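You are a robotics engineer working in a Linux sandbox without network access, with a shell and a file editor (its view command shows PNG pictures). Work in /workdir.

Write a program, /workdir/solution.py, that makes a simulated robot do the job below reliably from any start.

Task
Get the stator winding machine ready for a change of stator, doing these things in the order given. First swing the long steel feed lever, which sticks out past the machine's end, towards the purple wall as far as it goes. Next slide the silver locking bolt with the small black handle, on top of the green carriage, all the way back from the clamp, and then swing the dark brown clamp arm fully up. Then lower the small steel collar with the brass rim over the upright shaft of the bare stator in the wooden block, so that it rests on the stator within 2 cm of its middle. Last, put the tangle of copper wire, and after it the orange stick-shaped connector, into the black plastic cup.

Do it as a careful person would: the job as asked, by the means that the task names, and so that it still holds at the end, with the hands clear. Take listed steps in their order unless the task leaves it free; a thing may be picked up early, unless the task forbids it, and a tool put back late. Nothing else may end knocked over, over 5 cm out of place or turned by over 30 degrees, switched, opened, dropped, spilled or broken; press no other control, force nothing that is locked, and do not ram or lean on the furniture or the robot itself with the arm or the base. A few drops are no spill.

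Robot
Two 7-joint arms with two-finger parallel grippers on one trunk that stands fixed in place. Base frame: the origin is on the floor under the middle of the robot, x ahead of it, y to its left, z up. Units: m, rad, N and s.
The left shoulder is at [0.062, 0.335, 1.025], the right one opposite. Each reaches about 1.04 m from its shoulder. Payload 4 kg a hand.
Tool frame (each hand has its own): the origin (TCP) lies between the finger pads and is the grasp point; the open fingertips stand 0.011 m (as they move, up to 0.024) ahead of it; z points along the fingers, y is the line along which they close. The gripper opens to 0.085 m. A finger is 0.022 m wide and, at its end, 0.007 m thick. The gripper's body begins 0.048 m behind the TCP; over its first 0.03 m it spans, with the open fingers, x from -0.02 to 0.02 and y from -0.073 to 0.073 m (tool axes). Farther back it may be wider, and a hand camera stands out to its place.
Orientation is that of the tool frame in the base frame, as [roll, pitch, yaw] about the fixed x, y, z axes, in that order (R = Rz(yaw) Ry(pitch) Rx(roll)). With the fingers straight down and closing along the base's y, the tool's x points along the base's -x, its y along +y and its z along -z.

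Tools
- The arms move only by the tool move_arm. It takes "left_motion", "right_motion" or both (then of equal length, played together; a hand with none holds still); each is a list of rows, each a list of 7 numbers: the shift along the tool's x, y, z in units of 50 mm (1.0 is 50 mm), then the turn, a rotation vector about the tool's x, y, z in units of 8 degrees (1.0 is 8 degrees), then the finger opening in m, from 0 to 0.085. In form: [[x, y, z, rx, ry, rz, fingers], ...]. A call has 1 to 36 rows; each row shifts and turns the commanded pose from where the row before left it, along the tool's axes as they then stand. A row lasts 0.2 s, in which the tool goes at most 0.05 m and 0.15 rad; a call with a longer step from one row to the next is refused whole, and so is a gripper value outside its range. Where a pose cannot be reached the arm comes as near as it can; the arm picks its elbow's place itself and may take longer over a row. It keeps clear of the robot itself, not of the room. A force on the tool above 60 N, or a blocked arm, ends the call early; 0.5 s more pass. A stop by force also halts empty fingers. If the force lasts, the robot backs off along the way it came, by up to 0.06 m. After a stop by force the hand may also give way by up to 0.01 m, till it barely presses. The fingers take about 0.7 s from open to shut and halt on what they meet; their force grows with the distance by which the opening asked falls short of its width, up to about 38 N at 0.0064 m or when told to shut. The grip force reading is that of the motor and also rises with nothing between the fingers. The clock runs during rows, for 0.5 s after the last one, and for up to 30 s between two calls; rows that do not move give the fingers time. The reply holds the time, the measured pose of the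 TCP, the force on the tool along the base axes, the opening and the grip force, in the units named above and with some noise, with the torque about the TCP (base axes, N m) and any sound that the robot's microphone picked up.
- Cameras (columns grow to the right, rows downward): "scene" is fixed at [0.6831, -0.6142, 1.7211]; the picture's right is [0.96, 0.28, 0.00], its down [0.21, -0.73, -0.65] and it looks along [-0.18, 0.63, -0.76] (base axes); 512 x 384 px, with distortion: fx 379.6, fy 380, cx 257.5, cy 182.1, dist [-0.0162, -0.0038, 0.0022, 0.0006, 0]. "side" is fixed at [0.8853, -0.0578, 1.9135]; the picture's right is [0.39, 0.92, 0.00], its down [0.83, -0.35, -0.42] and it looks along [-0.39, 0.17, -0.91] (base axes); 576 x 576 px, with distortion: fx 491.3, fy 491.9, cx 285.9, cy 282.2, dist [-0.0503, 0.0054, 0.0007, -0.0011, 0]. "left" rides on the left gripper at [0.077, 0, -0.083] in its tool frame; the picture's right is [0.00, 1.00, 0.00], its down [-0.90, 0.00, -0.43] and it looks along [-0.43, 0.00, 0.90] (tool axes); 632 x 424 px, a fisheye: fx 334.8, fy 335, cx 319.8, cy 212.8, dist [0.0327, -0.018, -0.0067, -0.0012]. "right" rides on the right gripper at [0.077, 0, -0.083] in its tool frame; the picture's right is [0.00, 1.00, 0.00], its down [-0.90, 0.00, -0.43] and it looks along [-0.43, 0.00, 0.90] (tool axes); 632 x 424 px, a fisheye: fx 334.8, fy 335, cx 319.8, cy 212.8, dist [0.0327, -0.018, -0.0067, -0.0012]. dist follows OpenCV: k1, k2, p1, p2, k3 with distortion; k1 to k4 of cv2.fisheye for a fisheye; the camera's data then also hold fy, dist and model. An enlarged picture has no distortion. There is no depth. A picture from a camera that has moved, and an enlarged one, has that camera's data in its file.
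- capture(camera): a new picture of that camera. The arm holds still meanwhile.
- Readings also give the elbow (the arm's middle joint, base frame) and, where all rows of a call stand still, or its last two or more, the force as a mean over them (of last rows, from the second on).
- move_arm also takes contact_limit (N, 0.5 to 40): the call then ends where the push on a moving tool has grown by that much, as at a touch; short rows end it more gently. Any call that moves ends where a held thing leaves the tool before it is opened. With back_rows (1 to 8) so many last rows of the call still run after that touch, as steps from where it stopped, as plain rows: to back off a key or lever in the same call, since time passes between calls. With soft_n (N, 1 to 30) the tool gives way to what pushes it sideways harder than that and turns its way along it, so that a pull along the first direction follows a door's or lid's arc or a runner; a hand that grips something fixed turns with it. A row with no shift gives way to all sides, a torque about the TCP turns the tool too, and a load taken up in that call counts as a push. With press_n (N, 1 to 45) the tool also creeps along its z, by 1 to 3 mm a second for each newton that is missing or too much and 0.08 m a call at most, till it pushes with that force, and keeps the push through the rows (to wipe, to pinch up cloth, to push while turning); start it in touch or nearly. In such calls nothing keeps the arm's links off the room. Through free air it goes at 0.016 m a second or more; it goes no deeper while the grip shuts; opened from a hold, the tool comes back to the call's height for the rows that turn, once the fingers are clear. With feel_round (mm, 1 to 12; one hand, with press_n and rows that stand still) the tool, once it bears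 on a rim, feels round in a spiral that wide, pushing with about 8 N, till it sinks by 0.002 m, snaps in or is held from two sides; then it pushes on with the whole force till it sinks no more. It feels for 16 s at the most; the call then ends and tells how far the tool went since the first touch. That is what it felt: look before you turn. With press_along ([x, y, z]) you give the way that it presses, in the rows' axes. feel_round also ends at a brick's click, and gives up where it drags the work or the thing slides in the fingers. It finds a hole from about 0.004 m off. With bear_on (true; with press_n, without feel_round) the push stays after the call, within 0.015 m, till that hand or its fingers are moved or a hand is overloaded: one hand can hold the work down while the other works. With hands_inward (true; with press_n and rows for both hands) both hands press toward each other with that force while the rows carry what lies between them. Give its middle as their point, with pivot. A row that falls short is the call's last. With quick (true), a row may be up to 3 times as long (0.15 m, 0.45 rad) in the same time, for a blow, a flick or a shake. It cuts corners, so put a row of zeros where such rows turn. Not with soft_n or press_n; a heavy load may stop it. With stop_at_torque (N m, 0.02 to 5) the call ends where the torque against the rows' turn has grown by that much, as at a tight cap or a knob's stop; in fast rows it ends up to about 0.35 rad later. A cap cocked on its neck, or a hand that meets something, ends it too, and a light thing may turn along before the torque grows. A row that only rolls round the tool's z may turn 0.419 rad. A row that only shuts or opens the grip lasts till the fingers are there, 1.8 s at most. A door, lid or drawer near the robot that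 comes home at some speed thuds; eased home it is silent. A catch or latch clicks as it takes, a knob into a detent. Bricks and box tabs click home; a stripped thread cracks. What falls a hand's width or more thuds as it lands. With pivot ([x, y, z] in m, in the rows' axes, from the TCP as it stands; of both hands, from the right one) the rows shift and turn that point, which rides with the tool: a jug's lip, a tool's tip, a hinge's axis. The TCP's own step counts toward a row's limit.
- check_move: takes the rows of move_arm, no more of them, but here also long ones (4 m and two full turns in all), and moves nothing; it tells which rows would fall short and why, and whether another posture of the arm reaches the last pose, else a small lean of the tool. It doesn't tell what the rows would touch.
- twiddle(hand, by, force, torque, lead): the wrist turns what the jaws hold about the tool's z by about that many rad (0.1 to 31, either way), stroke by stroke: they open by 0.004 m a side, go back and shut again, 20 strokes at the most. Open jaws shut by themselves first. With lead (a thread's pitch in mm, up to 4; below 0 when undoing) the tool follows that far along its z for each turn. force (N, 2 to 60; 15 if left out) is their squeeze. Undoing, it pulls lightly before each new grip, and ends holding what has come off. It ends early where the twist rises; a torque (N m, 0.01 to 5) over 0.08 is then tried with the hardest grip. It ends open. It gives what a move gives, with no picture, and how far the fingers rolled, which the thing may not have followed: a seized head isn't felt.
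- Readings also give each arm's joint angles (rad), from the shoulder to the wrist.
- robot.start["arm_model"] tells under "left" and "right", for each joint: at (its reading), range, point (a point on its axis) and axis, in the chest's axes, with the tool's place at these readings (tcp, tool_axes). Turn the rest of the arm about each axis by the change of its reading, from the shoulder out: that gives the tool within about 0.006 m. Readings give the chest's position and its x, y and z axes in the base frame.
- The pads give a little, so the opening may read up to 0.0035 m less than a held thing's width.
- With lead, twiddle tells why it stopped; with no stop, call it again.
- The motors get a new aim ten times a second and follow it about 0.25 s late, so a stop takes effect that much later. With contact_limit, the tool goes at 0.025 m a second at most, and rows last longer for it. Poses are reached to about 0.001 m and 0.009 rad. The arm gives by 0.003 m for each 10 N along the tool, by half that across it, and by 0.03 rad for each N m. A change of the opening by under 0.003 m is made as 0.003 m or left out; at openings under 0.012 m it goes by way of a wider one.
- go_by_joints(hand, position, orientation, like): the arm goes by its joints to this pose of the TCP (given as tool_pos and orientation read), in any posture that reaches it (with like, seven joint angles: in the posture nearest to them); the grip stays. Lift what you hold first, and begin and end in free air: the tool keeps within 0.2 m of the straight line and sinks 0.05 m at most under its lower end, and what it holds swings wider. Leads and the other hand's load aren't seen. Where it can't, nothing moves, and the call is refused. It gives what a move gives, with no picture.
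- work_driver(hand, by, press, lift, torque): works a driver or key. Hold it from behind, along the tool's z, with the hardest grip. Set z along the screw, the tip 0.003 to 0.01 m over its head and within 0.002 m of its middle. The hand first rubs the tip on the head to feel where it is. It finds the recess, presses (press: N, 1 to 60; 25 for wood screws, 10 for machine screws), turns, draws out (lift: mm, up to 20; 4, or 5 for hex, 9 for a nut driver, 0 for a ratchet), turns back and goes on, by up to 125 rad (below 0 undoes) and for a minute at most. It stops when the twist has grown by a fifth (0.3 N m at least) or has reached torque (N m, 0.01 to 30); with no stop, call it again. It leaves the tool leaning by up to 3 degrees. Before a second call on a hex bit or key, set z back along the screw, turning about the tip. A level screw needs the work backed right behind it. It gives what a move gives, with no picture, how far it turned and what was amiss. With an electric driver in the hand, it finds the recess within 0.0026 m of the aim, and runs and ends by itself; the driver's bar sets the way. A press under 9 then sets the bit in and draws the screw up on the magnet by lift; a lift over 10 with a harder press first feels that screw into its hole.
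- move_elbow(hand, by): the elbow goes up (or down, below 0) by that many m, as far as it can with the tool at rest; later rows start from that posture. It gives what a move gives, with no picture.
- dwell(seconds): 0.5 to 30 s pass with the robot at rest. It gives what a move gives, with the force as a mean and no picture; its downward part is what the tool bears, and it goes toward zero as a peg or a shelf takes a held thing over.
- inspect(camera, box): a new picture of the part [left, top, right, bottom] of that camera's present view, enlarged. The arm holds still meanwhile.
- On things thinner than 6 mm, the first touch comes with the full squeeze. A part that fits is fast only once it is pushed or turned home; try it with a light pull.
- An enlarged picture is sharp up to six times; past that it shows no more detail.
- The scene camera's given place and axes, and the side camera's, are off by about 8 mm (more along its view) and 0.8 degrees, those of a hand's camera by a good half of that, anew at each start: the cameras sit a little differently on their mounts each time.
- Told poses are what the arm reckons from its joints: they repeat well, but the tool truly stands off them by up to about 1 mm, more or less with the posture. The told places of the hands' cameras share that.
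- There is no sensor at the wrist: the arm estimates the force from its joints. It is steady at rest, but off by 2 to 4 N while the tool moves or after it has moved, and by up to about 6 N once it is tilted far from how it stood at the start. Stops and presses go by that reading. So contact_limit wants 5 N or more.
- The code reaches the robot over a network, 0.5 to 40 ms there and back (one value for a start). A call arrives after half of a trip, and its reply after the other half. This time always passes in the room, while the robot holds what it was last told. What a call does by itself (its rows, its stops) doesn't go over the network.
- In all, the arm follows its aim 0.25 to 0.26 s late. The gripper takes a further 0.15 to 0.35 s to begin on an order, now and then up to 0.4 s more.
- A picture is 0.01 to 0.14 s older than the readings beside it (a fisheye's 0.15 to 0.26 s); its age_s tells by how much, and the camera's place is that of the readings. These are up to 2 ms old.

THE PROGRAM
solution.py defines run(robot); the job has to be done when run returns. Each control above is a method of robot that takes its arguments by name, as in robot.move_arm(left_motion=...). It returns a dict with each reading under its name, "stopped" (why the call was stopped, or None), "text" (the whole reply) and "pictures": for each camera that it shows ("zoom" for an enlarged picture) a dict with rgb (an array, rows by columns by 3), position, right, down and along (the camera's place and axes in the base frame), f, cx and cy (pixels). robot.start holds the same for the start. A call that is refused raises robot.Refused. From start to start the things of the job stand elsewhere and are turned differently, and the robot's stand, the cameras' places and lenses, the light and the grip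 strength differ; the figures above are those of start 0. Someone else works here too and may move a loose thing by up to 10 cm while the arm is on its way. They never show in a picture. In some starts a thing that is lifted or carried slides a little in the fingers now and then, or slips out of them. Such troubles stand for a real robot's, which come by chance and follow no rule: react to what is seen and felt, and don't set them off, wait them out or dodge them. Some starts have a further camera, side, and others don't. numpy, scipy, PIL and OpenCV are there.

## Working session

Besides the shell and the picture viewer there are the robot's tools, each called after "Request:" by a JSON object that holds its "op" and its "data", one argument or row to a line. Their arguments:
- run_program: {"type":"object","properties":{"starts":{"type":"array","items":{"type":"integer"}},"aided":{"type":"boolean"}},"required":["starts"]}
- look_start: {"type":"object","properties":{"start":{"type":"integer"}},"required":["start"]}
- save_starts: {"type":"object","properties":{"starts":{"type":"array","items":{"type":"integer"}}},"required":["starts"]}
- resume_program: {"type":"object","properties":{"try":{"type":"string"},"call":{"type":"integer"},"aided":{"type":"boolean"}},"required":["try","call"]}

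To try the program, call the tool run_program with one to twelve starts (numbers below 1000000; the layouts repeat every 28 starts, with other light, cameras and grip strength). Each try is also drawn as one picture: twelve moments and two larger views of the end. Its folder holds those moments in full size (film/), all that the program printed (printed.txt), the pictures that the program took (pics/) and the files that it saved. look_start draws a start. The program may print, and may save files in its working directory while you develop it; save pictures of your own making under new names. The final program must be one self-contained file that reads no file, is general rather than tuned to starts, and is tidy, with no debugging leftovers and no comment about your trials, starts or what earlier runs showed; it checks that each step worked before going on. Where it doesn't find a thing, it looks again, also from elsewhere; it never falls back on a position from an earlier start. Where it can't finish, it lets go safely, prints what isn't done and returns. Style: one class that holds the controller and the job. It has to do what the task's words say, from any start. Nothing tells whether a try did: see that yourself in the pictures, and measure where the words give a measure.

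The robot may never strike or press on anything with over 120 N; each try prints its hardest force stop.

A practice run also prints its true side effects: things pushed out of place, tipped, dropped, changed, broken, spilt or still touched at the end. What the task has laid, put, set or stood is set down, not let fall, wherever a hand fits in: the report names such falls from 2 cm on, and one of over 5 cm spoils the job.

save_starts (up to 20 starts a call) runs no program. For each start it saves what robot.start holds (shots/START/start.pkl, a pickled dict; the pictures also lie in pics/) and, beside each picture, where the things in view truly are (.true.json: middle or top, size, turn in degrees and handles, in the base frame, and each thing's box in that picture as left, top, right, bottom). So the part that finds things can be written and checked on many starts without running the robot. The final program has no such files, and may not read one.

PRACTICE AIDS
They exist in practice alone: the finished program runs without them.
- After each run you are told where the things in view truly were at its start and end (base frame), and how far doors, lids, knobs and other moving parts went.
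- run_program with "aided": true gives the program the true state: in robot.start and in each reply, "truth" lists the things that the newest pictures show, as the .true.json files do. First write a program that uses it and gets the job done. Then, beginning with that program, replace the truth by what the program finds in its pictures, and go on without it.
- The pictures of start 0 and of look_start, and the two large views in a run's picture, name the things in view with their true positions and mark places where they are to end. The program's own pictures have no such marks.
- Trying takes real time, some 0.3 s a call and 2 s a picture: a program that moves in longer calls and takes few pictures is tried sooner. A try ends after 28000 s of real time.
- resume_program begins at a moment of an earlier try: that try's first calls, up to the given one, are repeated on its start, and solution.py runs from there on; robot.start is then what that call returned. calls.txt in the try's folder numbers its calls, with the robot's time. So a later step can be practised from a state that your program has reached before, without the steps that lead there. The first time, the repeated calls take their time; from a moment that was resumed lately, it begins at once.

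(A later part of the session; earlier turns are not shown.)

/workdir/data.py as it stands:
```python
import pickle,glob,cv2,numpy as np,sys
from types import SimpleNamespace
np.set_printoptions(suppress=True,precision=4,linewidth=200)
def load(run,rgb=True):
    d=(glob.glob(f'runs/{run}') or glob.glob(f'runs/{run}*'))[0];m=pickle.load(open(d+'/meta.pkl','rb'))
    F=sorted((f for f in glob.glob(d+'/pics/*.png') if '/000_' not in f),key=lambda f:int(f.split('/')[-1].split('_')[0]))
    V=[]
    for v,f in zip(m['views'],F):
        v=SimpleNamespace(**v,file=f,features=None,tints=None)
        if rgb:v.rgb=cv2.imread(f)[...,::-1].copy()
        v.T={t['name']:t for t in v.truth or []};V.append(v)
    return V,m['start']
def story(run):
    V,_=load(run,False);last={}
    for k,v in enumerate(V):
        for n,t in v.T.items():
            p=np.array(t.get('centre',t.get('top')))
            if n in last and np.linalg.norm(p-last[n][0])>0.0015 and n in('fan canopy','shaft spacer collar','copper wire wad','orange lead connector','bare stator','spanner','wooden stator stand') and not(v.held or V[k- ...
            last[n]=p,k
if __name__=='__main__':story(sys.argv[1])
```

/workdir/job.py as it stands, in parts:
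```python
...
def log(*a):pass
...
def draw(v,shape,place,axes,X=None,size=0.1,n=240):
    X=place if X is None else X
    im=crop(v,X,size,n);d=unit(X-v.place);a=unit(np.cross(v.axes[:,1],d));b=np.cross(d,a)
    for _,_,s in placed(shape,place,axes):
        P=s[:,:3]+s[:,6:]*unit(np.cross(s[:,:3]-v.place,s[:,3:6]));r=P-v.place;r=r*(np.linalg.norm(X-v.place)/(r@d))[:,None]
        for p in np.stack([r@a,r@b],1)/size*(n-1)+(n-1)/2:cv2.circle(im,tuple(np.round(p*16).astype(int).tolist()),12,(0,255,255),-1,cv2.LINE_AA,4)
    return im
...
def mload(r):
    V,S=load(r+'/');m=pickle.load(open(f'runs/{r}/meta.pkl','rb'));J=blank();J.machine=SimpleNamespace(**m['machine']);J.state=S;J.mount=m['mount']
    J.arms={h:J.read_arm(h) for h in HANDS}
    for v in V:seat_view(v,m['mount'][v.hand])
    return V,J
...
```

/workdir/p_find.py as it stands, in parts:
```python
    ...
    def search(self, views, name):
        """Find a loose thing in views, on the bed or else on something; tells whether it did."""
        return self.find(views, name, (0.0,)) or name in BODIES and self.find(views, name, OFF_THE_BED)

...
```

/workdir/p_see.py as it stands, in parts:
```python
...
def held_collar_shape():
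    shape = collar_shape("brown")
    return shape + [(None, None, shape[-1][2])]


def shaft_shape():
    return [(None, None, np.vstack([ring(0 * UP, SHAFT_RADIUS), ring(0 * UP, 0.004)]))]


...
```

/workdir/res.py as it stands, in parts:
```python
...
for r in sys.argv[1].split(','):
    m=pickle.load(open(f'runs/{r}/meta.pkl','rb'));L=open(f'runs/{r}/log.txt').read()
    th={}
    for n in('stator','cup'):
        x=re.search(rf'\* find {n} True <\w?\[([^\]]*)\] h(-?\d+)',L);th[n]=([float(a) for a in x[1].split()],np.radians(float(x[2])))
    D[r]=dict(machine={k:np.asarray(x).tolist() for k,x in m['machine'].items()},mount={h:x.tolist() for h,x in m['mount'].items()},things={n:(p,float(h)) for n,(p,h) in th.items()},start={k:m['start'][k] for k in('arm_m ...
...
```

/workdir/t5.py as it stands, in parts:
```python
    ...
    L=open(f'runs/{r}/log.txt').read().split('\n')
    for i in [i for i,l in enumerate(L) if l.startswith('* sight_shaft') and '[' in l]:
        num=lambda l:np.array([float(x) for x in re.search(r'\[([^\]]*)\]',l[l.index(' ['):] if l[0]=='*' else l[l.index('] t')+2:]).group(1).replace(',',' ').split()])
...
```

Request:
{"op": "run_program", "data": {
  "starts": [58,60,61,62,65,66,67,69,70,74,78,79],
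  "aided": true
}}

```text
start 58: the program ran to its end; ended at 567 s after 242 calls; force stops 0; side effects: none; picture: runs/037_start58/film.png
truly, at the start (base frame, m): feed lever middle [0.6, -0.178, 0.932], turned to 56.0 degrees (shut 0.0, open 56.0); clamp locking bolt middle [0.876, 0.16, 1.04], slid to 0.055 (shut 0.0, open 0.055); shaft clamp middle [0.914, 0.208, 1.025], turned to -0.0 degrees (shut 0.0, open 115.0); shaft spacer collar middle [0.733, 0.096, 0.865], turned -45.0 degrees; bare stator middle [0.581, 0.001, 0.981], turned -45.0 degrees; copper wire wad middle [0.722, 0.213, 0.855], turned -45.0 degrees; canopy black top [0.669, 0.125, 0.854], turned -45.0 degrees; orange lead connector middle [0.609, -0.167, 0.856], turned -45.0 degrees; wooden stator stand middle [0.581, 0.001, 0.9], turned 45.0 degrees; fan canopy middle [0.669, 0.125, 0.87], turned -45.0 degrees
truly, at the end (base frame, m): feed lever middle [0.673, -0.264, 0.932], turned to -0.0 degrees (shut 0.0, open 56.0); clamp locking bolt middle [0.788, 0.071, 1.04], slid to 0.0 (shut 0.0, open 0.055); shaft clamp middle [0.828, 0.122, 1.045], turned to 115.0 degrees (shut 0.0, open 115.0); shaft spacer collar middle [0.581, 0.001, 0.993], turned -55.0 degrees; bare stator middle [0.581, 0.001, 0.981], turned -45.0 degrees; copper wire wad middle [0.67, 0.124, 0.859], turned -113.0 degrees; canopy black top [0.669, 0.125, 0.854], turned -45.0 degrees; orange lead connector middle [0.666, 0.127, 0.871], turned -63.0 degrees
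truly, parts that move: feed lever turns from 0 (shut) to 56 (open) degrees: 56 at the start, -0 to 56 on the way, -0 at the end; clamp locking bolt slides from 0 (shut) to 55 (open) mm: 55 at the start, -0 to 55 on the way, 0 at the end; shaft clamp turns from 0 (shut) to 115 (open) degrees: -0 at the start, -0 to 115 on the way, 115 at the end; stator slide slides from 0 (shut) to 70 (open) mm: 70 at the start, -0 to 70 on the way, -0 at the end; winding flyer turns from 0 (shut) to 360 (open) degrees: 0 at the start, 0 to 0 on the way, 0 at the end; green inch button slides from 0 (shut) to 4 (open) mm: -0 at the start, -0 to -0 on the way, -0 at the end

start 60: the program ran to its end; ended at 376 s after 172 calls; force stops 0; side effects: none; picture: runs/037_start60/film.png
truly, at the start (base frame, m): feed lever middle [0.6, -0.178, 0.932], turned to 56.0 degrees (shut 0.0, open 56.0); clamp locking bolt middle [0.876, 0.159, 1.04], slid to 0.055 (shut 0.0, open 0.055); shaft clamp middle [0.914, 0.208, 1.025], turned to -0.0 degrees (shut 0.0, open 115.0); shaft spacer collar middle [0.716, 0.08, 0.865], turned -45.0 degrees; bare stator middle [0.564, -0.016, 0.981], turned -45.0 degrees; copper wire wad middle [0.694, 0.175, 0.855], turned -17.0 degrees; canopy black top [0.653, 0.108, 0.854], turned -45.0 degrees; orange lead connector middle [0.609, -0.167, 0.856], turned -45.0 degrees; wooden stator stand middle [0.564, -0.016, 0.9], turned 45.0 degrees; fan canopy middle [0.653, 0.108, 0.87], turned -45.0 degrees
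truly, at the end (base frame, m): feed lever middle [0.673, -0.264, 0.932], turned to -0.0 degrees (shut 0.0, open 56.0); clamp locking bolt middle [0.788, 0.071, 1.04], slid to 0.0 (shut 0.0, open 0.055); shaft clamp middle [0.828, 0.122, 1.045], turned to 115.0 degrees (shut 0.0, open 115.0); shaft spacer collar middle [0.564, -0.015, 0.993], turned -58.0 degrees; bare stator middle [0.564, -0.016, 0.981], turned -45.0 degrees; copper wire wad middle [0.657, 0.109, 0.859], turned -91.0 degrees; canopy black top [0.653, 0.108, 0.854], turned -45.0 degrees; orange lead connector middle [0.657, 0.1, 0.871], turned 98.0 degrees
truly, parts that move: feed lever turns from 0 (shut) to 56 (open) degrees: 56 at the start, -0 to 56 on the way, -0 at the end; clamp locking bolt slides from 0 (shut) to 55 (open) mm: 55 at the start, -0 to 55 on the way, 0 at the end; shaft clamp turns from 0 (shut) to 115 (open) degrees: -0 at the start, -0 to 115 on the way, 115 at the end; stator slide slides from 0 (shut) to 70 (open) mm: 70 at the start, -0 to 70 on the way, -0 at the end; winding flyer turns from 0 (shut) to 360 (open) degrees: 0 at the start, 0 to 0 on the way, 0 at the end

start 61: the program ran to its end; ended at 541 s after 221 calls; force stops 0; side effects: shaft collar tipped; shaft collar was dropped, not set down; shaft spacer collar was let fall 6 cm into its place; picture: runs/037_start61/film.png
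truly, at the start (base frame, m): feed lever middle [0.635, -0.142, 0.932], turned to 56.0 degrees (shut 0.0, open 56.0); clamp locking bolt middle [0.912, 0.195, 1.04], slid to 0.055 (shut 0.0, open 0.055); shaft clamp middle [0.949, 0.243, 1.025], turned to -0.0 degrees (shut 0.0, open 115.0); shaft spacer collar middle [0.763, 0.127, 0.865], turned -45.0 degrees; bare stator middle [0.611, 0.031, 0.981], turned -45.0 degrees; copper wire wad middle [0.752, 0.243, 0.855], turned -45.0 degrees; canopy black top [0.699, 0.155, 0.854], turned -45.0 degrees; orange lead connector middle [0.644, -0.132, 0.856], turned -45.0 degrees; wooden stator stand middle [0.611, 0.031, 0.9], turned 45.0 degrees
truly, at the end (base frame, m): feed lever middle [0.709, -0.229, 0.932], turned to -0.0 degrees (shut 0.0, open 56.0); clamp locking bolt middle [0.823, 0.106, 1.04], slid to 0.0 (shut 0.0, open 0.055); shaft clamp middle [0.864, 0.157, 1.045], turned to 115.0 degrees (shut 0.0, open 115.0); shaft spacer collar middle [0.816, 0.096, 0.864], turned -98.0 degrees; bare stator middle [0.611, 0.031, 0.981], turned -45.0 degrees; copper wire wad middle [0.752, 0.243, 0.855], turned -45.0 degrees; canopy black top [0.697, 0.156, 0.854], turned -45.0 degrees; orange lead connector middle [0.693, -0.091, 0.856], turned -45.0 degrees
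truly, parts that move: feed lever turns from 0 (shut) to 56 (open) degrees: 56 at the start, -0 to 56 on the way, -0 at the end; clamp locking bolt slides from 0 (shut) to 55 (open) mm: 55 at the start, -0 to 55 on the way, 0 at the end; shaft clamp turns from 0 (shut) to 115 (open) degrees: -0 at the start, -0 to 115 on the way, 115 at the end; stator slide slides from 0 (shut) to 70 (open) mm: 70 at the start, -0 to 70 on the way, -0 at the end; winding flyer turns from 0 (shut) to 360 (open) degrees: 0 at the start, 0 to 0 on the way, 0 at the end
Stopped: the collar can't be found. Not done: lower the collar onto the stator; put the wire in the cup; put the connector in the cup.

start 62: the program ran to its end; ended at 391 s after 177 calls; force stops 0; side effects: none; picture: runs/037_start62/film.png
truly, at the start (base frame, m): feed lever middle [0.565, -0.142, 0.932], turned to 56.0 degrees (shut 0.0, open 56.0); clamp locking bolt middle [0.841, 0.195, 1.04], slid to 0.055 (shut 0.0, open 0.055); shaft clamp middle [0.879, 0.243, 1.025], turned to -0.0 degrees (shut 0.0, open 115.0); shaft spacer collar middle [0.694, 0.129, 0.865], turned -45.0 degrees; bare stator middle [0.542, 0.033, 0.981], turned -45.0 degrees; copper wire wad middle [0.678, 0.238, 0.855], turned 50.0 degrees; canopy black top [0.631, 0.157, 0.854], turned -45.0 degrees; orange lead connector middle [0.573, -0.132, 0.856], turned -45.0 degrees; wooden stator stand middle [0.542, 0.033, 0.9], turned 45.0 degrees; fan canopy middle [0.631, 0.157, 0.87], turned -45.0 degrees
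truly, at the end (base frame, m): feed lever middle [0.638, -0.229, 0.932], turned to -0.0 degrees (shut 0.0, open 56.0); clamp locking bolt middle [0.753, 0.106, 1.04], slid to 0.0 (shut 0.0, open 0.055); shaft clamp middle [0.793, 0.157, 1.045], turned to 115.0 degrees (shut 0.0, open 115.0); shaft spacer collar middle [0.542, 0.034, 0.993], turned -55.0 degrees; bare stator middle [0.542, 0.033, 0.981], turned -45.0 degrees; copper wire wad middle [0.626, 0.156, 0.859], turned 43.0 degrees; canopy black top [0.631, 0.157, 0.854], turned -45.0 degrees; orange lead connector middle [0.63, 0.156, 0.871], turned -134.0 degrees
truly, parts that move: feed lever turns from 0 (shut) to 56 (open) degrees: 56 at the start, -0 to 56 on the way, -0 at the end; clamp locking bolt slides from 0 (shut) to 55 (open) mm: 55 at the start, -0 to 55 on the way, 0 at the end; shaft clamp turns from 0 (shut) to 115 (open) degrees: -0 at the start, -0 to 115 on the way, 115 at the end; stator slide slides from 0 (shut) to 70 (open) mm: 70 at the start, -0 to 70 on the way, -0 at the end; winding flyer turns from 0 (shut) to 360 (open) degrees: 0 at the start, 0 to 0 on the way, 0 at the end

start 65: the program ran to its end; ended at 460 s after 204 calls; force stops 0; side effects: none; picture: runs/037_start65/film.png
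truly, at the start (base frame, m): feed lever middle [0.6, -0.107, 0.932], turned to 56.0 degrees (shut 0.0, open 56.0); clamp locking bolt middle [0.876, 0.23, 1.04], slid to 0.055 (shut 0.0, open 0.055); shaft clamp middle [0.914, 0.278, 1.025], turned to -0.0 degrees (shut 0.0, open 115.0); shaft spacer collar middle [0.73, 0.165, 0.865], turned -45.0 degrees; bare stator middle [0.578, 0.069, 0.981], turned -45.0 degrees; copper wire wad middle [0.72, 0.281, 0.855], turned -45.0 degrees; canopy black top [0.667, 0.193, 0.854], turned -45.0 degrees; orange lead connector middle [0.609, -0.097, 0.856], turned -45.0 degrees; wooden stator stand middle [0.578, 0.069, 0.9], turned 45.0 degrees
truly, at the end (base frame, m): feed lever middle [0.673, -0.193, 0.932], turned to -0.0 degrees (shut 0.0, open 56.0); clamp locking bolt middle [0.788, 0.142, 1.04], slid to 0.0 (shut 0.0, open 0.055); shaft clamp middle [0.828, 0.193, 1.045], turned to 115.0 degrees (shut 0.0, open 115.0); shaft spacer collar middle [0.578, 0.069, 0.993], turned -50.0 degrees; bare stator middle [0.578, 0.069, 0.981], turned -45.0 degrees; copper wire wad middle [0.669, 0.192, 0.859], turned -119.0 degrees; canopy black top [0.667, 0.193, 0.854], turned -45.0 degrees; orange lead connector middle [0.669, 0.192, 0.871], turned -105.0 degrees
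truly, parts that move: feed lever turns from 0 (shut) to 56 (open) degrees: 56 at the start, -0 to 56 on the way, -0 at the end; clamp locking bolt slides from 0 (shut) to 55 (open) mm: 55 at the start, -0 to 55 on the way, 0 at the end; shaft clamp turns from 0 (shut) to 115 (open) degrees: -0 at the start, -0 to 115 on the way, 115 at the end; stator slide slides from 0 (shut) to 70 (open) mm: 70 at the start, -0 to 70 on the way, -0 at the end; winding flyer turns from 0 (shut) to 360 (open) degrees: 0 at the start, 0 to 0 on the way, 0 at the end; green inch button slides from 0 (shut) to 4 (open) mm: -0 at the start, -0 to -0 on the way, -0 at the end

start 66: the program ran to its end; ended at 953 s after 598 calls; force stops 0; side effects: none; picture: runs/037_start66/film.png
truly, at the start (base frame, m): feed lever middle [0.635, -0.142, 0.932], turned to 56.0 degrees (shut 0.0, open 56.0); clamp locking bolt middle [0.912, 0.195, 1.04], slid to 0.055 (shut 0.0, open 0.055); shaft clamp middle [0.949, 0.243, 1.025], turned to -0.0 degrees (shut 0.0, open 115.0); shaft spacer collar middle [0.751, 0.082, 0.865], turned -24.0 degrees; bare stator middle [0.612, 0.033, 0.981], turned -45.0 degrees; copper wire wad middle [0.754, 0.245, 0.855], turned -45.0 degrees; canopy black top [0.701, 0.156, 0.854], turned -45.0 degrees; orange lead connector middle [0.644, -0.132, 0.856], turned -45.0 degrees; wooden stator stand middle [0.612, 0.033, 0.9], turned 45.0 degrees
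truly, at the end (base frame, m): feed lever middle [0.708, -0.229, 0.932], turned to 0.1 degrees (shut 0.0, open 56.0); clamp locking bolt middle [0.823, 0.106, 1.04], slid to 0.0 (shut 0.0, open 0.055); shaft clamp middle [0.864, 0.157, 1.045], turned to 115.0 degrees (shut 0.0, open 115.0); shaft spacer collar middle [0.612, 0.033, 0.993], turned 39.0 degrees; bare stator middle [0.612, 0.033, 0.981], turned -45.0 degrees; copper wire wad middle [0.694, 0.16, 0.859], turned -34.0 degrees; canopy black top [0.701, 0.156, 0.854], turned -45.0 degrees; orange lead connector middle [0.702, 0.161, 0.871], turned -57.0 degrees
truly, parts that move: feed lever turns from 0 (shut) to 56 (open) degrees: 56 at the start, -0 to 56 on the way, 0.1 at the end; clamp locking bolt slides from 0 (shut) to 55 (open) mm: 55 at the start, -0 to 55 on the way, 0 at the end; shaft clamp turns from 0 (shut) to 115 (open) degrees: -0 at the start, -0 to 115 on the way, 115 at the end; stator slide slides from 0 (shut) to 70 (open) mm: 70 at the start, -0 to 70 on the way, 0.1 at the end; winding flyer turns from 0 (shut) to 360 (open) degrees: 0 at the start, 0 to 0 on the way, 0 at the end

start 67: the program ran to its end; ended at 495 s after 207 calls; force stops 0; side effects: none; picture: runs/037_start67/film.png
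truly, at the start (base frame, m): feed lever middle [0.529, -0.178, 0.932], turned to 56.0 degrees (shut 0.0, open 56.0); clamp locking bolt middle [0.805, 0.16, 1.04], slid to 0.055 (shut 0.0, open 0.055); shaft clamp middle [0.843, 0.208, 1.025], turned to -0.0 degrees (shut 0.0, open 115.0); shaft spacer collar middle [0.665, 0.099, 0.865], turned -45.0 degrees; bare stator middle [0.513, 0.004, 0.981], turned -45.0 degrees; copper wire wad middle [0.653, 0.215, 0.855], turned -45.0 degrees; canopy black top [0.601, 0.128, 0.854], turned -45.0 degrees; orange lead connector middle [0.538, -0.167, 0.856], turned -45.0 degrees; wooden stator stand middle [0.513, 0.004, 0.9], turned 45.0 degrees; fan canopy middle [0.601, 0.128, 0.87], turned -45.0 degrees
truly, at the end (base frame, m): feed lever middle [0.603, -0.264, 0.932], turned to -0.0 degrees (shut 0.0, open 56.0); clamp locking bolt middle [0.717, 0.071, 1.04], slid to 0.0 (shut 0.0, open 0.055); shaft clamp middle [0.757, 0.122, 1.045], turned to 115.0 degrees (shut 0.0, open 115.0); shaft spacer collar middle [0.513, 0.004, 0.993], turned -9.0 degrees; bare stator middle [0.513, 0.004, 0.981], turned -45.0 degrees; copper wire wad middle [0.6, 0.118, 0.859], turned -52.0 degrees; canopy black top [0.601, 0.128, 0.854], turned -45.0 degrees; orange lead connector middle [0.598, 0.132, 0.871], turned -45.0 degrees
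truly, parts that move: feed lever turns from 0 (shut) to 56 (open) degrees: 56 at the start, -0 to 56 on the way, -0 at the end; clamp locking bolt slides from 0 (shut) to 55 (open) mm: 55 at the start, -0 to 55 on the way, 0 at the end; shaft clamp turns from 0 (shut) to 115 (open) degrees: -0 at the start, -0 to 115 on the way, 115 at the end; stator slide slides from 0 (shut) to 70 (open) mm: 70 at the start, -0 to 70 on the way, -0 at the end; winding flyer turns from 0 (shut) to 360 (open) degrees: 0 at the start, 0 to 0 on the way, 0 at the end

start 69: the program ran to its end; ended at 541 s after 235 calls; force stops 0; side effects: none; picture: runs/037_start69/film.png
truly, at the start (base frame, m): feed lever middle [0.565, -0.142, 0.932], turned to 56.0 degrees (shut 0.0, open 56.0); clamp locking bolt middle [0.841, 0.195, 1.04], slid to 0.055 (shut 0.0, open 0.055); shaft clamp middle [0.879, 0.243, 1.025], turned to -0.0 degrees (shut 0.0, open 115.0); shaft spacer collar middle [0.675, 0.077, 0.865], turned 44.0 degrees; bare stator middle [0.542, 0.033, 0.981], turned -45.0 degrees; copper wire wad middle [0.683, 0.245, 0.855], turned -45.0 degrees; canopy black top [0.63, 0.157, 0.854], turned -45.0 degrees; orange lead connector middle [0.573, -0.132, 0.856], turned -45.0 degrees; wooden stator stand middle [0.542, 0.033, 0.9], turned 45.0 degrees; fan canopy middle [0.63, 0.157, 0.87], turned -45.0 degrees
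truly, at the end (base frame, m): feed lever middle [0.638, -0.228, 0.932], turned to -0.0 degrees (shut 0.0, open 56.0); clamp locking bolt middle [0.752, 0.107, 1.04], slid to 0.0 (shut 0.0, open 0.055); shaft clamp middle [0.793, 0.158, 1.045], turned to 115.0 degrees (shut 0.0, open 115.0); shaft spacer collar middle [0.541, 0.033, 0.993], turned 50.0 degrees; bare stator middle [0.542, 0.033, 0.981], turned -45.0 degrees; copper wire wad middle [0.617, 0.167, 0.859], turned -91.0 degrees; canopy black top [0.631, 0.156, 0.854], turned -45.0 degrees; orange lead connector middle [0.635, 0.153, 0.863], turned 129.0 degrees
truly, parts that move: feed lever turns from 0 (shut) to 56 (open) degrees: 56 at the start, -0 to 56 on the way, -0 at the end; clamp locking bolt slides from 0 (shut) to 55 (open) mm: 55 at the start, -0 to 55 on the way, 0 at the end; shaft clamp turns from 0 (shut) to 115 (open) degrees: -0 at the start, -0 to 115 on the way, 115 at the end; stator slide slides from 0 (shut) to 70 (open) mm: 70 at the start, -0 to 70 on the way, -0 at the end; winding flyer turns from 0 (shut) to 360 (open) degrees: 0 at the start, 0 to 0 on the way, 0 at the end; green inch button slides from 0 (shut) to 4 (open) mm: -0 at the start, -0 to -0 on the way, -0 at the end

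start 70: the program ran to its end; ended at 454 s after 212 calls; force stops 0; side effects: none; picture: runs/037_start70/film.png
truly, at the start (base frame, m): feed lever middle [0.529, -0.107, 0.932], turned to 56.0 degrees (shut 0.0, open 56.0); clamp locking bolt middle [0.805, 0.23, 1.04], slid to 0.055 (shut 0.0, open 0.055); shaft clamp middle [0.843, 0.279, 1.025], turned to -0.0 degrees (shut 0.0, open 115.0); shaft spacer collar middle [0.653, 0.159, 0.865], turned -45.0 degrees; bare stator middle [0.501, 0.063, 0.981], turned -45.0 degrees; copper wire wad middle [0.643, 0.275, 0.855], turned -45.0 degrees; canopy black top [0.59, 0.187, 0.854], turned -45.0 degrees; orange lead connector middle [0.538, -0.096, 0.856], turned -45.0 degrees; wooden stator stand middle [0.501, 0.063, 0.9], turned 45.0 degrees; fan canopy middle [0.59, 0.187, 0.87], turned -45.0 degrees
truly, at the end (base frame, m): feed lever middle [0.603, -0.193, 0.932], turned to -0.0 degrees (shut 0.0, open 56.0); clamp locking bolt middle [0.717, 0.142, 1.04], slid to 0.0 (shut 0.0, open 0.055); shaft clamp middle [0.757, 0.193, 1.045], turned to 115.0 degrees (shut 0.0, open 115.0); shaft spacer collar middle [0.502, 0.063, 0.993], turned -13.0 degrees; bare stator middle [0.501, 0.063, 0.981], turned -45.0 degrees; copper wire wad middle [0.587, 0.187, 0.859], turned -7.0 degrees; canopy black top [0.59, 0.187, 0.854], turned -45.0 degrees; orange lead connector middle [0.59, 0.185, 0.871], turned 117.0 degrees
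truly, parts that move: feed lever turns from 0 (shut) to 56 (open) degrees: 56 at the start, -0 to 56 on the way, -0 at the end; clamp locking bolt slides from 0 (shut) to 55 (open) mm: 55 at the start, -0 to 55 on the way, 0 at the end; shaft clamp turns from 0 (shut) to 115 (open) degrees: -0 at the start, -0 to 115 on the way, 115 at the end; stator slide slides from 0 (shut) to 70 (open) mm: 70 at the start, -0 to 70 on the way, -0 at the end; winding flyer turns from 0 (shut) to 360 (open) degrees: 0 at the start, 0 to 0 on the way, 0 at the end

start 74: the program ran to its end; ended at 422 s after 199 calls; force stops 0; side effects: none; picture: runs/037_start74/film.png
truly, at the start (base frame, m): feed lever middle [0.494, -0.213, 0.932], turned to 56.0 degrees (shut 0.0, open 56.0); clamp locking bolt middle [0.77, 0.124, 1.04], slid to 0.055 (shut 0.0, open 0.055); shaft clamp middle [0.808, 0.172, 1.025], turned to -0.0 degrees (shut 0.0, open 115.0); shaft spacer collar middle [0.619, 0.053, 0.865], turned -45.0 degrees; bare stator middle [0.467, -0.042, 0.981], turned -45.0 degrees; copper wire wad middle [0.608, 0.17, 0.855], turned -45.0 degrees; canopy black top [0.555, 0.081, 0.854], turned -45.0 degrees; orange lead connector middle [0.503, -0.203, 0.856], turned -45.0 degrees; wooden stator stand middle [0.467, -0.042, 0.9], turned 45.0 degrees; fan canopy middle [0.555, 0.081, 0.87], turned -45.0 degrees
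truly, at the end (base frame, m): feed lever middle [0.567, -0.299, 0.932], turned to -0.0 degrees (shut 0.0, open 56.0); clamp locking bolt middle [0.682, 0.036, 1.04], slid to 0.0 (shut 0.0, open 0.055); shaft clamp middle [0.722, 0.087, 1.045], turned to 115.0 degrees (shut 0.0, open 115.0); shaft spacer collar middle [0.466, -0.043, 0.993], turned 62.0 degrees; bare stator middle [0.467, -0.042, 0.981], turned -45.0 degrees; copper wire wad middle [0.552, 0.08, 0.859], turned -21.0 degrees; canopy black top [0.555, 0.081, 0.854], turned -45.0 degrees; orange lead connector middle [0.552, 0.083, 0.871], turned -55.0 degrees; sealed varnish bottle middle [0.783, -0.245, 0.985], turned -117.0 degrees
truly, parts that move: feed lever turns from 0 (shut) to 56 (open) degrees: 56 at the start, -0 to 56 on the way, -0 at the end; clamp locking bolt slides from 0 (shut) to 55 (open) mm: 55 at the start, -0 to 55 on the way, 0 at the end; shaft clamp turns from 0 (shut) to 115 (open) degrees: -0 at the start, -0 to 115 on the way, 115 at the end; stator slide slides from 0 (shut) to 70 (open) mm: 70 at the start, -0 to 70 on the way, -0 at the end; winding flyer turns from 0 (shut) to 360 (open) degrees: 0 at the start, 0 to 0 on the way, 0 at the end

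start 78: the program ran to its end; ended at 477 s after 214 calls; force stops 0; side effects: none; picture: runs/037_start78/film.png
truly, at the start (base frame, m): feed lever middle [0.565, -0.142, 0.932], turned to 56.0 degrees (shut 0.0, open 56.0); clamp locking bolt middle [0.841, 0.195, 1.04], slid to 0.055 (shut 0.0, open 0.055); shaft clamp middle [0.879, 0.243, 1.025], turned to -0.0 degrees (shut 0.0, open 115.0); shaft spacer collar middle [0.698, 0.133, 0.865], turned -45.0 degrees; bare stator middle [0.546, 0.037, 0.981], turned -45.0 degrees; copper wire wad middle [0.687, 0.249, 0.855], turned -45.0 degrees; canopy black top [0.634, 0.161, 0.854], turned -45.0 degrees; orange lead connector middle [0.573, -0.132, 0.856], turned -45.0 degrees; wooden stator stand middle [0.546, 0.037, 0.9], turned 45.0 degrees; fan canopy middle [0.634, 0.161, 0.87], turned -45.0 degrees
truly, at the end (base frame, m): feed lever middle [0.638, -0.228, 0.932], turned to -0.0 degrees (shut 0.0, open 56.0); clamp locking bolt middle [0.752, 0.107, 1.04], slid to 0.0 (shut 0.0, open 0.055); shaft clamp middle [0.793, 0.158, 1.045], turned to 115.0 degrees (shut 0.0, open 115.0); shaft spacer collar middle [0.546, 0.037, 0.993], turned -53.0 degrees; bare stator middle [0.546, 0.037, 0.981], turned -45.0 degrees; copper wire wad middle [0.639, 0.162, 0.859], turned -88.0 degrees; canopy black top [0.634, 0.161, 0.854], turned -45.0 degrees; orange lead connector middle [0.641, 0.154, 0.871], turned 115.0 degrees
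truly, parts that move: feed lever turns from 0 (shut) to 56 (open) degrees: 56 at the start, -0 to 56 on the way, -0 at the end; clamp locking bolt slides from 0 (shut) to 55 (open) mm: 55 at the start, -0 to 55 on the way, 0 at the end; shaft clamp turns from 0 (shut) to 115 (open) degrees: -0 at the start, -0 to 115 on the way, 115 at the end; stator slide slides from 0 (shut) to 70 (open) mm: 70 at the start, -0 to 70 on the way, -0 at the end; winding flyer turns from 0 (shut) to 360 (open) degrees: 0 at the start, 0 to 0 on the way, 0 at the end; green inch button slides from 0 (shut) to 4 (open) mm: -0 at the start, -0 to -0 on the way, -0 at the end

start 79: the program ran to its end; ended at 369 s after 172 calls; force stops 0; side effects: none; picture: runs/037_start79/film.png
truly, at the start (base frame, m): feed lever middle [0.6, -0.178, 0.932], turned to 56.0 degrees (shut 0.0, open 56.0); clamp locking bolt middle [0.876, 0.159, 1.04], slid to 0.055 (shut 0.0, open 0.055); shaft clamp middle [0.914, 0.208, 1.025], turned to -0.0 degrees (shut 0.0, open 115.0); shaft spacer collar middle [0.725, 0.089, 0.865], turned -45.0 degrees; bare stator middle [0.573, -0.006, 0.981], turned -45.0 degrees; copper wire wad middle [0.715, 0.206, 0.855], turned -45.0 degrees; canopy black top [0.662, 0.117, 0.854], turned -45.0 degrees; orange lead connector middle [0.609, -0.167, 0.856], turned -45.0 degrees; wooden stator stand middle [0.573, -0.006, 0.9], turned 45.0 degrees; fan canopy middle [0.662, 0.117, 0.87], turned -45.0 degrees
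truly, at the end (base frame, m): feed lever middle [0.673, -0.264, 0.932], turned to -0.0 degrees (shut 0.0, open 56.0); clamp locking bolt middle [0.788, 0.071, 1.04], slid to 0.0 (shut 0.0, open 0.055); shaft clamp middle [0.828, 0.122, 1.045], turned to 115.0 degrees (shut 0.0, open 115.0); shaft spacer collar middle [0.574, -0.007, 0.993], turned -56.0 degrees; bare stator middle [0.573, -0.006, 0.981], turned -45.0 degrees; copper wire wad middle [0.661, 0.118, 0.859], turned -11.0 degrees; canopy black top [0.662, 0.117, 0.854], turned -45.0 degrees; orange lead connector middle [0.664, 0.118, 0.871], turned -56.0 degrees
truly, parts that move: feed lever turns from 0 (shut) to 56 (open) degrees: 56 at the start, -0 to 56 on the way, -0 at the end; clamp locking bolt slides from 0 (shut) to 55 (open) mm: 55 at the start, -0 to 55 on the way, 0 at the end; shaft clamp turns from 0 (shut) to 115 (open) degrees: -0 at the start, -0 to 115 on the way, 115 at the end; stator slide slides from 0 (shut) to 70 (open) mm: 70 at the start, -0 to 70 on the way, -0 at the end; winding flyer turns from 0 (shut) to 360 (open) degrees: 0 at the start, 0 to 0 on the way, 0 at the end
```

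```bash
cd /workdir; python3 summ.py 037 | sed 's/\( ~[0-9.-]*\)\{4,\}/ ~../g' | cut -c1-520; python3 t29.py 037 | cut -c1-150; grep -h "^cpu" runs/037*/log.txt | tr '\n' ' '
```

```text
037_start58 M.45 L.49 sta1.4 cup1.6 col1.6 con1.9 wir1.6 L.53 B.45 M.37 B.55 C.26 |coll ~1.9 ~1.6 ok r.66 r.52 r.49 taps1 r.24 |wirl ~1.3 ~1.1 no wir1.2 wir1.2 |wirl ~1.1 ~1.1 no wir1.4 wir1.3 |wirl ~1.2 ok ~1.4 wir1.1 |conr ~1.7 ~1.7 ok ~1.5 con1.0
037_start60 M.45 L.57 sta1.5 cup2.4 col1.6 con1.9 wir1.7 L.54 B.46 M.26 B.57 C.26 |coll ~2.2 ~2.0 ok r.67 r.41 r.43 taps0 r.25 |wirl ~1.2 ~1.1 ok ~1.4 wir1.2 |conr ~1.7 ~1.6 ok ~2.2 con1.1
037_start61 M.43 L.53 sta1.4 cup2.3 col1.7 con1.9 wir1.6 L.57 B.43 M.25 B.56 C.41 C.26 |coll ~2.1 ~2.0 ![115]left LOST no col-NO col-NO col-NO col-NO col-NO col-NO col-NO col-NO col-NO col-NO col-NO col-NO col-NO col-NO col-NO col-NO <<Stopped: the collar can't be found. Not done: lower the collar onto the stator; put the wire in the >>
037_start62 M.50 L.66 sta1.5 cup2.1 col1.8 con1.9 wir1.6 L.61 B.47 M.37 B.56 C.28 |coll ~2.1 ~2.1 ok r.66 r.47 r.48 taps3 r.40 |wirl ~1.3 ~1.0 ok ~2.0 wir1.2 |conl ~1.8 ~1.6 ok ~2.2 con1.1
037_start65 M.47 L.58 sta1.5 cup2.3 col1.6 con1.8 wir1.5 L.64 B.45 M.30 B.57 C.29 |coll ~2.3 ~2.1 ok r.67 r.47 r.44 taps0 r.21 |wirl ~1.3 ~1.2 ![128]left no wir1.2 wir1.1 |wirl ok ~1.6 wir1.2 |conl ~1.6 ~1.4 ok ~2.0 con1.2
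037_start66 M.35 L.51 sta1.4 cup1.3 col1.8 con1.8 wir1.4 L.65 B.43 M.18 B.51 C.24 C.37 C.31 |coll ~1.7 ~1.2 ok r.51 r.34 r.33 taps40FAIL NOTseat_collar BACK col1.8 col1.7 |coll ~1.8 ~1.4 ok r.53 r.32 r.31 taps40FAIL NOTseat_collar BACK col1.6 col1.6 |coll ~2.0 ~1.3 ok r.51 r.38 r.37 taps17 r.28 |wirl ~1.1 ~1.0 ok ~1.1 ~1.1 wir1.1 |conr ~1.8 ~1.8 ok ~2.1 con1.4
037_start67 M.49 L.67 sta1.5 cup2.2 col1.6 con1.9 wir1.5 L.61 B.45 M.35 B.58 C.27 |colr ~2.2 ~2.1 ok r.65 r.46 r.42 taps0 r.33 |wirl ~1.4 ~1.2 no wir1.3 wir1.3 |wirr ~1.3 ~1.1 ok ~2.0 wir1.2 |conr ~1.7 ~1.5 ok ~2.0 con1.1
037_start69 M.43 L.62 sta1.4 cup2.4 col1.8 con1.9 wir1.5 L.64 B.46 M.29 B.54 C.26 |coll ~2.2 ~2.3 ok r.65 r.44 r.41 taps1 r.37 |wirl ~1.2 ~1.2 no wir1.4 wir1.3 |wirl no wir1.0 wir1.1 |wirl ok ~1.8 wir1.2 |conr ~1.7 ~1.5 ok ~.. con1.4
037_start70 M.50 L.67 sta1.5 cup2.1 col1.7 con1.9 wir1.5 L.63 B.50 M.41 B.57 C.29 |coll ~2.1 ~2.1 ok r.66 r.40 r.41 taps1 r.35 |wirl ~1.2 ~1.1 ok ~2.0 wir1.1 |conr ~1.6 ~1.4 ![159]left LOST no con1.7 con1.7 |conr ~1.5 ~1.3 ok ~.. con1.2
037_start74 M.44 L.63 sta1.7 cup2.1 col1.6 con1.7 wir1.4 L.49 B.51 M.36 B.49 C.26 |colr ~2.2 ~2.0 ok r.67 r.42 r.42 taps7 r.30 |wirl ~1.3 ~1.1 ok ~2.2 wir1.2 |conr ~1.8 ~1.8 ok ~1.5 ~1.6 con1.1
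037_start78 M.51 L.62 sta1.5 cup2.1 col1.6 con1.8 wir1.5 L.63 B.41 M.33 B.55 C.27 |coll ~2.3 ~2.1 ok r.66 r.44 r.45 taps1 r.24 |wirl ~1.3 ~1.2 ![132]left no wir1.2 wir1.1 |wirl ok ~2.1 ~2.0 wir0.9 |conr ~1.8 ~1.8 ok ~2.0 con1.2
037_start79 M.46 L.58 sta1.5 cup1.7 col1.6 con1.9 wir1.6 L.55 B.44 M.32 B.53 C.25 |coll ~2.1 ~2.0 ok r.64 r.43 r.44 taps0 r.27 |wirl ~1.2 ~0.9 ok ~1.8 wir1.2 |conr ~1.8 ~1.7 ok ~2.0 con1.1
037 58 l tilt28 ctilt 0 o23.1 top [-0.4 -1.9 -1.1] c [-0.2 -1.5 -0.9] [-0.4 -1.1 -1.1] hit [0.  0.1] z-0.1 1
037 60 l tilt28 ctilt 0 o23.1 top [-0.9  0.9  5.4] c [0.1 0.8 5.5] [-0.7  0.6  5. ] hit [-0.   0.4] z0.0 0
037 62 l tilt27 ctilt 0 o23.2 top [ 0.2 -0.2 -1. ] c [ 0.4 -0.6 -1.4] [ 0.6 -0.9 -1. ] hit [ 0.3 -0.1] z-0.3 3
037 65 l tilt27 ctilt 0 o23.2 top [ 0.6 -0.1  3.2] c [ 0.8 -0.7  2.5] [-0.  -0.8  2.9] hit [0.3 0.4] z0.0 0
037 66 l tilt24 ctilt 0 o24.8 top [ 1.7 -2.9 -1. ] c [ 3.6 -1.  -0.9] [ 3.9 -1.4 -1.3] hit None z0.2 40
037 66 l tilt34 ctilt 0 o24.8 top [1.4 0.6 0.9] c [ 3.  -1.3  1.2] [ 3.  -1.3  0.8] hit None z0.1 40
037 66 l tilt26 ctilt 1 o24.1 top [ 1.6 -2.5 -2.1] c [ 3.3 -0.7 -1.9] [ 2.8 -0.3 -2.4] hit [0.4 1.1] z0.2 17
037 67 r tilt29 ctilt 0 o23.2 top [ 0.8 -0.3  1.2] c [1.6 0.7 1. ] [2.  0.2 1.2] hit [0.5 0.2] z0.0 0
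037 69 l tilt35 ctilt 1 o23.2 top [-0.8 -0.5  3.4] c [-0.9 -0.4  3.8] [-0.5 -0.4  2.6] hit [-0.5  0. ] z0.0 1
037 70 l tilt27 ctilt 0 o23.2 top [ 0.2 -0.6 -0.5] c [ 0.4 -0.7 -1. ] [ 0.  -1.1 -0.1] hit [ 0.9 -0.3] z-0.1 1
037 74 r tilt28 ctilt 3 o23.1 top [ 1.8  2.1 -4.1] c [ 2.1  1.2 -1.9] [ 2.2  1.2 -2.5] hit [ 0.2 -0.1] z2.0 7
037 78 l tilt28 ctilt 0 o23.1 top [1.6 1.8 0.9] c [1.9 2.4 0.3] [1.5 2.3 0.9] hit [0.8 0. ] z-0.5 1
037 79 l tilt28 ctilt 0 o23.2 top [ 1.7 -0.3 -2. ] c [ 1.5 -0.3 -2. ] [ 0.9  0.2 -1.5] hit [0.3 0.2] z0.0 0
cpu 152.170564328 cpu 59.307703527 cpu 118.280868825 cpu 96.324294286 cpu 99.921820356 cpu 84.90967657600001 cpu 140.610873623 cpu 212.487768618 cpu 74.650029794 cpu 65.65058749100001 cpu 125.191342257 cpu 59.021680092000004 
```

```bash
cd /workdir && awk '/plan_take collar/{on=1} on' runs/037_start61/log.txt | grep -v "snap\|fit_thing" | sed 's/q\[[^]]*\]//' | head -60 | cut -c1-200
```

```text
* plan_take collar <left [0.757, 0.13, 0.891, 0.437, -0.173, -0.376] o0.036 gap7.0 c3.3 lift [0. 0. 0.]>   
  [105] t256 l n3 [0.8062, 0.2713, 1.1258] F[3.7, 1.8, 0.4] o0.0405 g0.0    
  [106] t260 l n17 [0.7478, 0.1341, 0.9744] F[-1.4, 1.3, -0.8] o0.0405 g0.1    
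* confirm collar True  TRUE [0.763, 0.127, 0.865] yaw-45.0 tilt0 err[-0.8 -1.   0. ] 
* watch collar True   
  [109] t263 l n3 [0.7475, 0.1335, 0.975] F[-2.0, 1.6, -0.7] o0.0364 g0.0    
  [110] t266 l n2 [0.7537, 0.1289, 0.9207] F[2.0, 1.1, -0.9] o0.0364 g0.0    
* confirm collar True  TRUE [0.763, 0.127, 0.865] yaw-45.0 tilt0 err[-1.2 -0.6  0. ] 
* watch collar True   
  [113] t268 l n2 [0.7559, 0.1282, 0.8903] F[0.4, 1.5, 0.8] o0.0364 g0.1    
  [114] t270 l n3 [0.7559, 0.1283, 0.8905] F[1.4, 1.6, 2.0] o0.0231 g39.6    
* grasp collar None   
  [115] t272 l n9 [0.7458, 0.1328, 0.9756] F[1.3, 0.7, -1.7] o0.0 g29.4  stopped in row 9 (left hand): the held thing left the tool; the commanded p  
  [117] t275 l n3 [0.7458, 0.1329, 0.9757] F[2.0, 1.5, -0.8] o0.0503 g0.0    
* holding  False   
* take collar False   
  [118] t277 l n5 [0.7112, 0.1331, 1.0164] F[0.1, 0.1, -2.9] o0.0503 g0.1    
  [121] t280 l n9 [0.6407, 0.1994, 0.9565] F[2.8, 2.0, 0.2] o0.0503 g0.0    
  [124] t285 l n16 [0.7277, 0.1591, 1.0151] F[-1.8, 0.4, -0.6] o0.0503 g0.0    
  [127] t289 l n11 [0.6814, 0.261, 0.9251] F[4.1, -0.5, 2.7] o0.0503 g0.1    
* find collar False  TRUE [0.816, 0.096, 0.864] yaw-98.0 tilt101 
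* find collar False  TRUE [0.816, 0.096, 0.864] yaw-98.0 tilt101 
  [130] t302 l n26 [0.4845, 0.4898, 1.204] F[1.3, -0.8, -2.3] o0.0503 g0.0    
  [131] t307 r n18 [0.7242, -0.0327, 1.0098] F[-2.1, -1.4, -1.5] o0.05 g0.0    
  [134] t311 r n8 [0.6507, 0.0994, 1.0632] F[-2.7, 0.1, -1.7] o0.05 g0.1    
  [137] t314 r n7 [0.5836, 0.1735, 1.013] F[-1.0, 0.5, -0.2] o0.05 g0.0    
  [140] t319 r n18 [0.5796, 0.1533, 1.0128] F[-0.5, 2.2, -1.4] o0.05 g0.0    
* find collar False  TRUE [0.816, 0.096, 0.864] yaw-98.0 tilt101 
* find collar False  TRUE [0.816, 0.096, 0.864] yaw-98.0 tilt101 
  [143] t335 r n25 [0.4862, -0.4888, 1.2057] F[-0.8, 0.6, -0.7] o0.05 g0.1    
  [144] t339 l n18 [0.678, 0.0527, 1.0685] F[0.3, -0.9, -1.1] o0.0503 g0.0    
  [147] t345 l n22 [0.7136, 0.3385, 0.9181] F[5.1, -0.4, 1.2] o0.0503 g0.1    
  [150] t349 l n9 [0.6676, 0.2127, 0.9646] F[2.6, 0.3, 0.8] o0.0503 g0.1    
  [153] t353 l n12 [0.7007, 0.2336, 0.9685] F[2.9, 0.1, -1.4] o0.0503 g0.0    
* find collar False  TRUE [0.816, 0.096, 0.864] yaw-98.0 tilt101 
* find collar False  TRUE [0.816, 0.096, 0.864] yaw-98.0 tilt101 
  [156] t371 l n28 [0.4848, 0.4888, 1.2044] F[-0.2, 0.2, -2.3] o0.0503 g0.1    
  [157] t375 r n16 [0.7314, -0.0447, 1.0183] F[-3.6, -2.3, -1.1] o0.05 g0.1    
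  [160] t378 r n7 [0.6676, 0.0662, 1.0702] F[-2.1, 0.8, -1.6] o0.05 g0.1    
  [163] t381 r n10 [0.5925, 0.1655, 1.0202] F[-2.4, 0.0, -1.9] o0.05 g0.0    
  [166] t386 r n16 [0.6485, 0.1058, 1.0683] F[-2.9, 0.9, -0.3] o0.05 g0.0    
* find collar False  TRUE [0.816, 0.096, 0.864] yaw-98.0 tilt101 
* find collar False  TRUE [0.816, 0.096, 0.864] yaw-98.0 tilt101 
  [169] t404 r n21 [0.4838, -0.4887, 1.204] F[-1.6, 0.9, -1.4] o0.05 g0.1    
  [170] t409 l n21 [0.5967, -0.1138, 1.0024] F[1.5, 0.7, -1.4] o0.0503 g0.1    
  [173] t412 l n10 [0.5575, -0.1265, 0.9676] F[0.9, -0.4, -0.9] o0.0503 g0.0    
  [176] t416 l n11 [0.5108, -0.0323, 1.0209] F[1.3, 0.6, -1.3] o0.0503 g0.0    
  [179] t421 l n16 [0.6936, 0.0873, 1.0208] F[2.3, 0.4, 1.0] o0.0503 g0.0    
* find collar False  TRUE [0.816, 0.096, 0.864] yaw-98.0 tilt101 
* find collar False  TRUE [0.816, 0.096, 0.864] yaw-98.0 tilt101 
  [182] t437 l n15 [0.4863, 0.4883, 1.2065] F[1.5, -1.1, -1.9] o0.0503 g0.1    
  [183] t440 r n13 [0.6197, -0.1404, 1.0038] F[-4.1, -0.1, -0.9] o0.05 g0.1    
  [186] t443 r n7 [0.6047, -0.1297, 1.003] F[-1.9, -0.8, -1.4] o0.05 g0.1    
  [189] t447 r n12 [0.6123, -0.2217, 0.8906] F[-3.5, -0.1, 0.1] o0.05 g0.1    
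  [192] t455 r n8 [0.5821, -0.2043, 0.8934] F[-3.6, -0.1, 0.7] o0.05 g0.0    
* find collar False  TRUE [0.816, 0.096, 0.864] yaw-98.0 tilt101 
* find collar False  TRUE [0.816, 0.096, 0.864] yaw-98.0 tilt101 
  [195] t473 r n26 [0.4879, -0.4897, 1.2042] F[-1.6, 0.4, -2.0] o0.05 g0.0    
  [196] t477 l n18 [0.7606, 0.1292, 0.9711] F[3.0, 0.4, -1.1] o0.0503 g0.0    
  [199] t483 l n23 [0.7549, -0.0303, 1.0203] F[1.1, 0.7, -0.1] o0.0503 g0.1    
```

```bash
cd /workdir && grep -l "feel_round" *.py old2/* runs/*/*.py runs/*/calls.txt 2>/dev/null | head -30; grep -h "feel_round" runs/*/calls.txt | head -20 | cut -c1-220; ls runs/037_start66 | head -20; grep -h -i "felt\|feel" runs/*/printed.txt runs/*/log.txt 2>/dev/null | head -20 | cut -c1-260
```

```text
p_job_old.py
old2/p_job_old.py
runs/008_start2/solution.py
runs/009_start2/solution.py
runs/010_start1/solution.py
runs/010_start3/solution.py
runs/010_start4/solution.py
runs/010_start5/solution.py
runs/010_start6/solution.py
runs/010_start7/solution.py
runs/011_start6/solution.py
runs/012_start10/solution.py
runs/012_start8/solution.py
runs/012_start9/solution.py
runs/013_start10/solution.py
runs/014_start10/solution.py
runs/015_start10/solution.py
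runs/016_start10/solution.py
runs/017_start8/solution.py
runs/018_start10/solution.py
runs/019_start8/solution.py
runs/020_start10/solution.py
runs/021_start10/solution.py
runs/022_start10/solution.py
runs/023_start11/solution.py
runs/023_start22/solution.py
runs/024_start11/solution.py
calls.txt
film
film.png
log.txt
meta.pkl
pics
printed.txt
solution.py
felt [ 0.0003  0.0006 -0.0013]
felt [-0.0006 -0.0002 -0.0013]
felt [ 0.0008 -0.0003  0.0745]
felt [ 0.0008 -0.0004 -0.0015]
felt [ 0.0001 -0.0004 -0.0011]
felt [ 0.0013 -0.      0.0744]
```

```bash
cd /workdir && cat mont.py env.py | head -80; cat > t40.py <<'E'
from job import *
import sys
ims=[]
for r in sys.argv[1:]:
    V,J=mload(r);L=open(f'runs/{r}/log.txt').read().split('\n')
    W=[(k,v) for k,v in enumerate(V) if v.tag[0].startswith('sight')]
    ss=[i for i,l in enumerate(L) if l.startswith('* sight_shaft')]
    num=lambda l:np.array([float(x) for x in re.search(r'\[([^\]]*)\]',l[l.index(' ['):]).group(1).replace(',',' ').split()])
    for (k,v),(k2,v2),i in zip(W[::2],W[1::2],ss):
        top=num(L[i-3])
        for vv,c in((v,num(L[i-2])),(v2,num(L[i-1]))):
            ims.append(draw(vv,shaft_shape(),top,np.eye(3),size=0.04));ims.append(draw(vv,held_collar_shape(),c,np.eye(3),size=0.06))
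cv2.imwrite('v/a.png',np.vstack([np.hstack(ims[k:k+4]) for k in range(0,len(ims),4)]))
E
python3 t40.py 037_start66 037_start60
```

```text
import sys,cv2,numpy as np
def mont(files,out,cols=3,scale=1.0,labels=None):
    ims=[cv2.imread(f) if isinstance(f,str) else f for f in files]
    ims=[cv2.resize(i,None,fx=scale,fy=scale,interpolation=cv2.INTER_AREA if scale<1 else cv2.INTER_CUBIC) for i in ims]
    h=max(i.shape[0] for i in ims);w=max(i.shape[1] for i in ims)
    rows=(len(ims)+cols-1)//cols
    M=np.zeros((rows*h,cols*w,3),np.uint8)
    for k,i in enumerate(ims):
        y,x=k//cols*h,k%cols*w
        M[y:y+i.shape[0],x:x+i.shape[1]]=i
        l=labels[k] if labels else (files[k][-32:] if isinstance(files[k],str) else str(k))
        cv2.putText(M,str(l),(x+3,y+14),0,0.45,(0,255,255),1)
    cv2.imwrite(out,M)
if __name__=='__main__':
    mont(sys.argv[4:],sys.argv[1],int(sys.argv[2]),float(sys.argv[3]))
import os,subprocess
exec(open('p_head.py').read()+open('p_see.py').read())
from data import *
from mont import mont
def crop(v,X,size=0.07,n=120):
    d=unit(X-v.place);a=unit(np.cross(v.axes[:,1],d));b=np.cross(d,a);g=np.linspace(-size/2,size/2,n)
    px=project(v,X+g[None,:,None]*a+g[:,None,None]*b).astype(np.float32)
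    return cv2.remap(v.rgb[...,::-1].copy(),px[...,0],px[...,1],cv2.INTER_CUBIC)
RUNS=['009']+['010_start%d'%s for s in(1,3,4,5,6,7)]+['012_start%d'%s for s in(8,9,10)]
def origin(V):return np.array([v.T['feed lever']['pivot'] for v in V if 'feed lever' in v.T][0][:2]+[0.85])
AX=turn(np.pi/4*UP)
def cload(r):
    V,S=load(r);f=glob.glob(f'runs/{r}*')[0]+'/mount.pkl'
    if os.path.exists(f):M=pickle.load(open(f,'rb'))
    else:
        M={h:fit_mount([v for v in V if v.hand==h and v.tag[0] in('look','survey','swing_lever','work_handle:lever')]) for h in HANDS};pickle.dump(M,open(f,'wb'))
    for v in V:seat_view(v,M[v.hand])
    return V,S
def orth(views,w,ru,rv,res,gr=0.02,stat=np.median):
    a=np.arange(ru[0],ru[1],res);b=np.arange(rv[1],rv[0],-res);A,B=np.meshgrid(a,b);L=np.stack([A,B,A*0+w],-1);S=[]
    for v,o in views:
        px=project(v,L@AX.T+o).astype(np.float32);S.append(cv2.remap(v.rgb[...,::-1].copy(),px[...,0],px[...,1],cv2.INTER_LINEAR))
    im=(255*(stat(S,0)/255)**0.8).astype(np.uint8)
    for g in np.arange(np.ceil(ru[0]/gr),ru[1]/gr):
        for h in np.arange(np.ceil(rv[0]/gr),rv[1]/gr):
            x=int(round((g*gr-ru[0])/res));y=int(round((rv[1]-h*gr)/res));m=g%5==0 and h%5==0
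            cv2.circle(im,(x,y),2 if m else 1,(0,0,255) if m else (0,255,255),-1)
            if m:cv2.putText(im,'%d,%d'%(round(g*gr*1000),round(h*gr*1000)),(x+3,y-3),0,0.35,(255,255,255),1)
    return im
```

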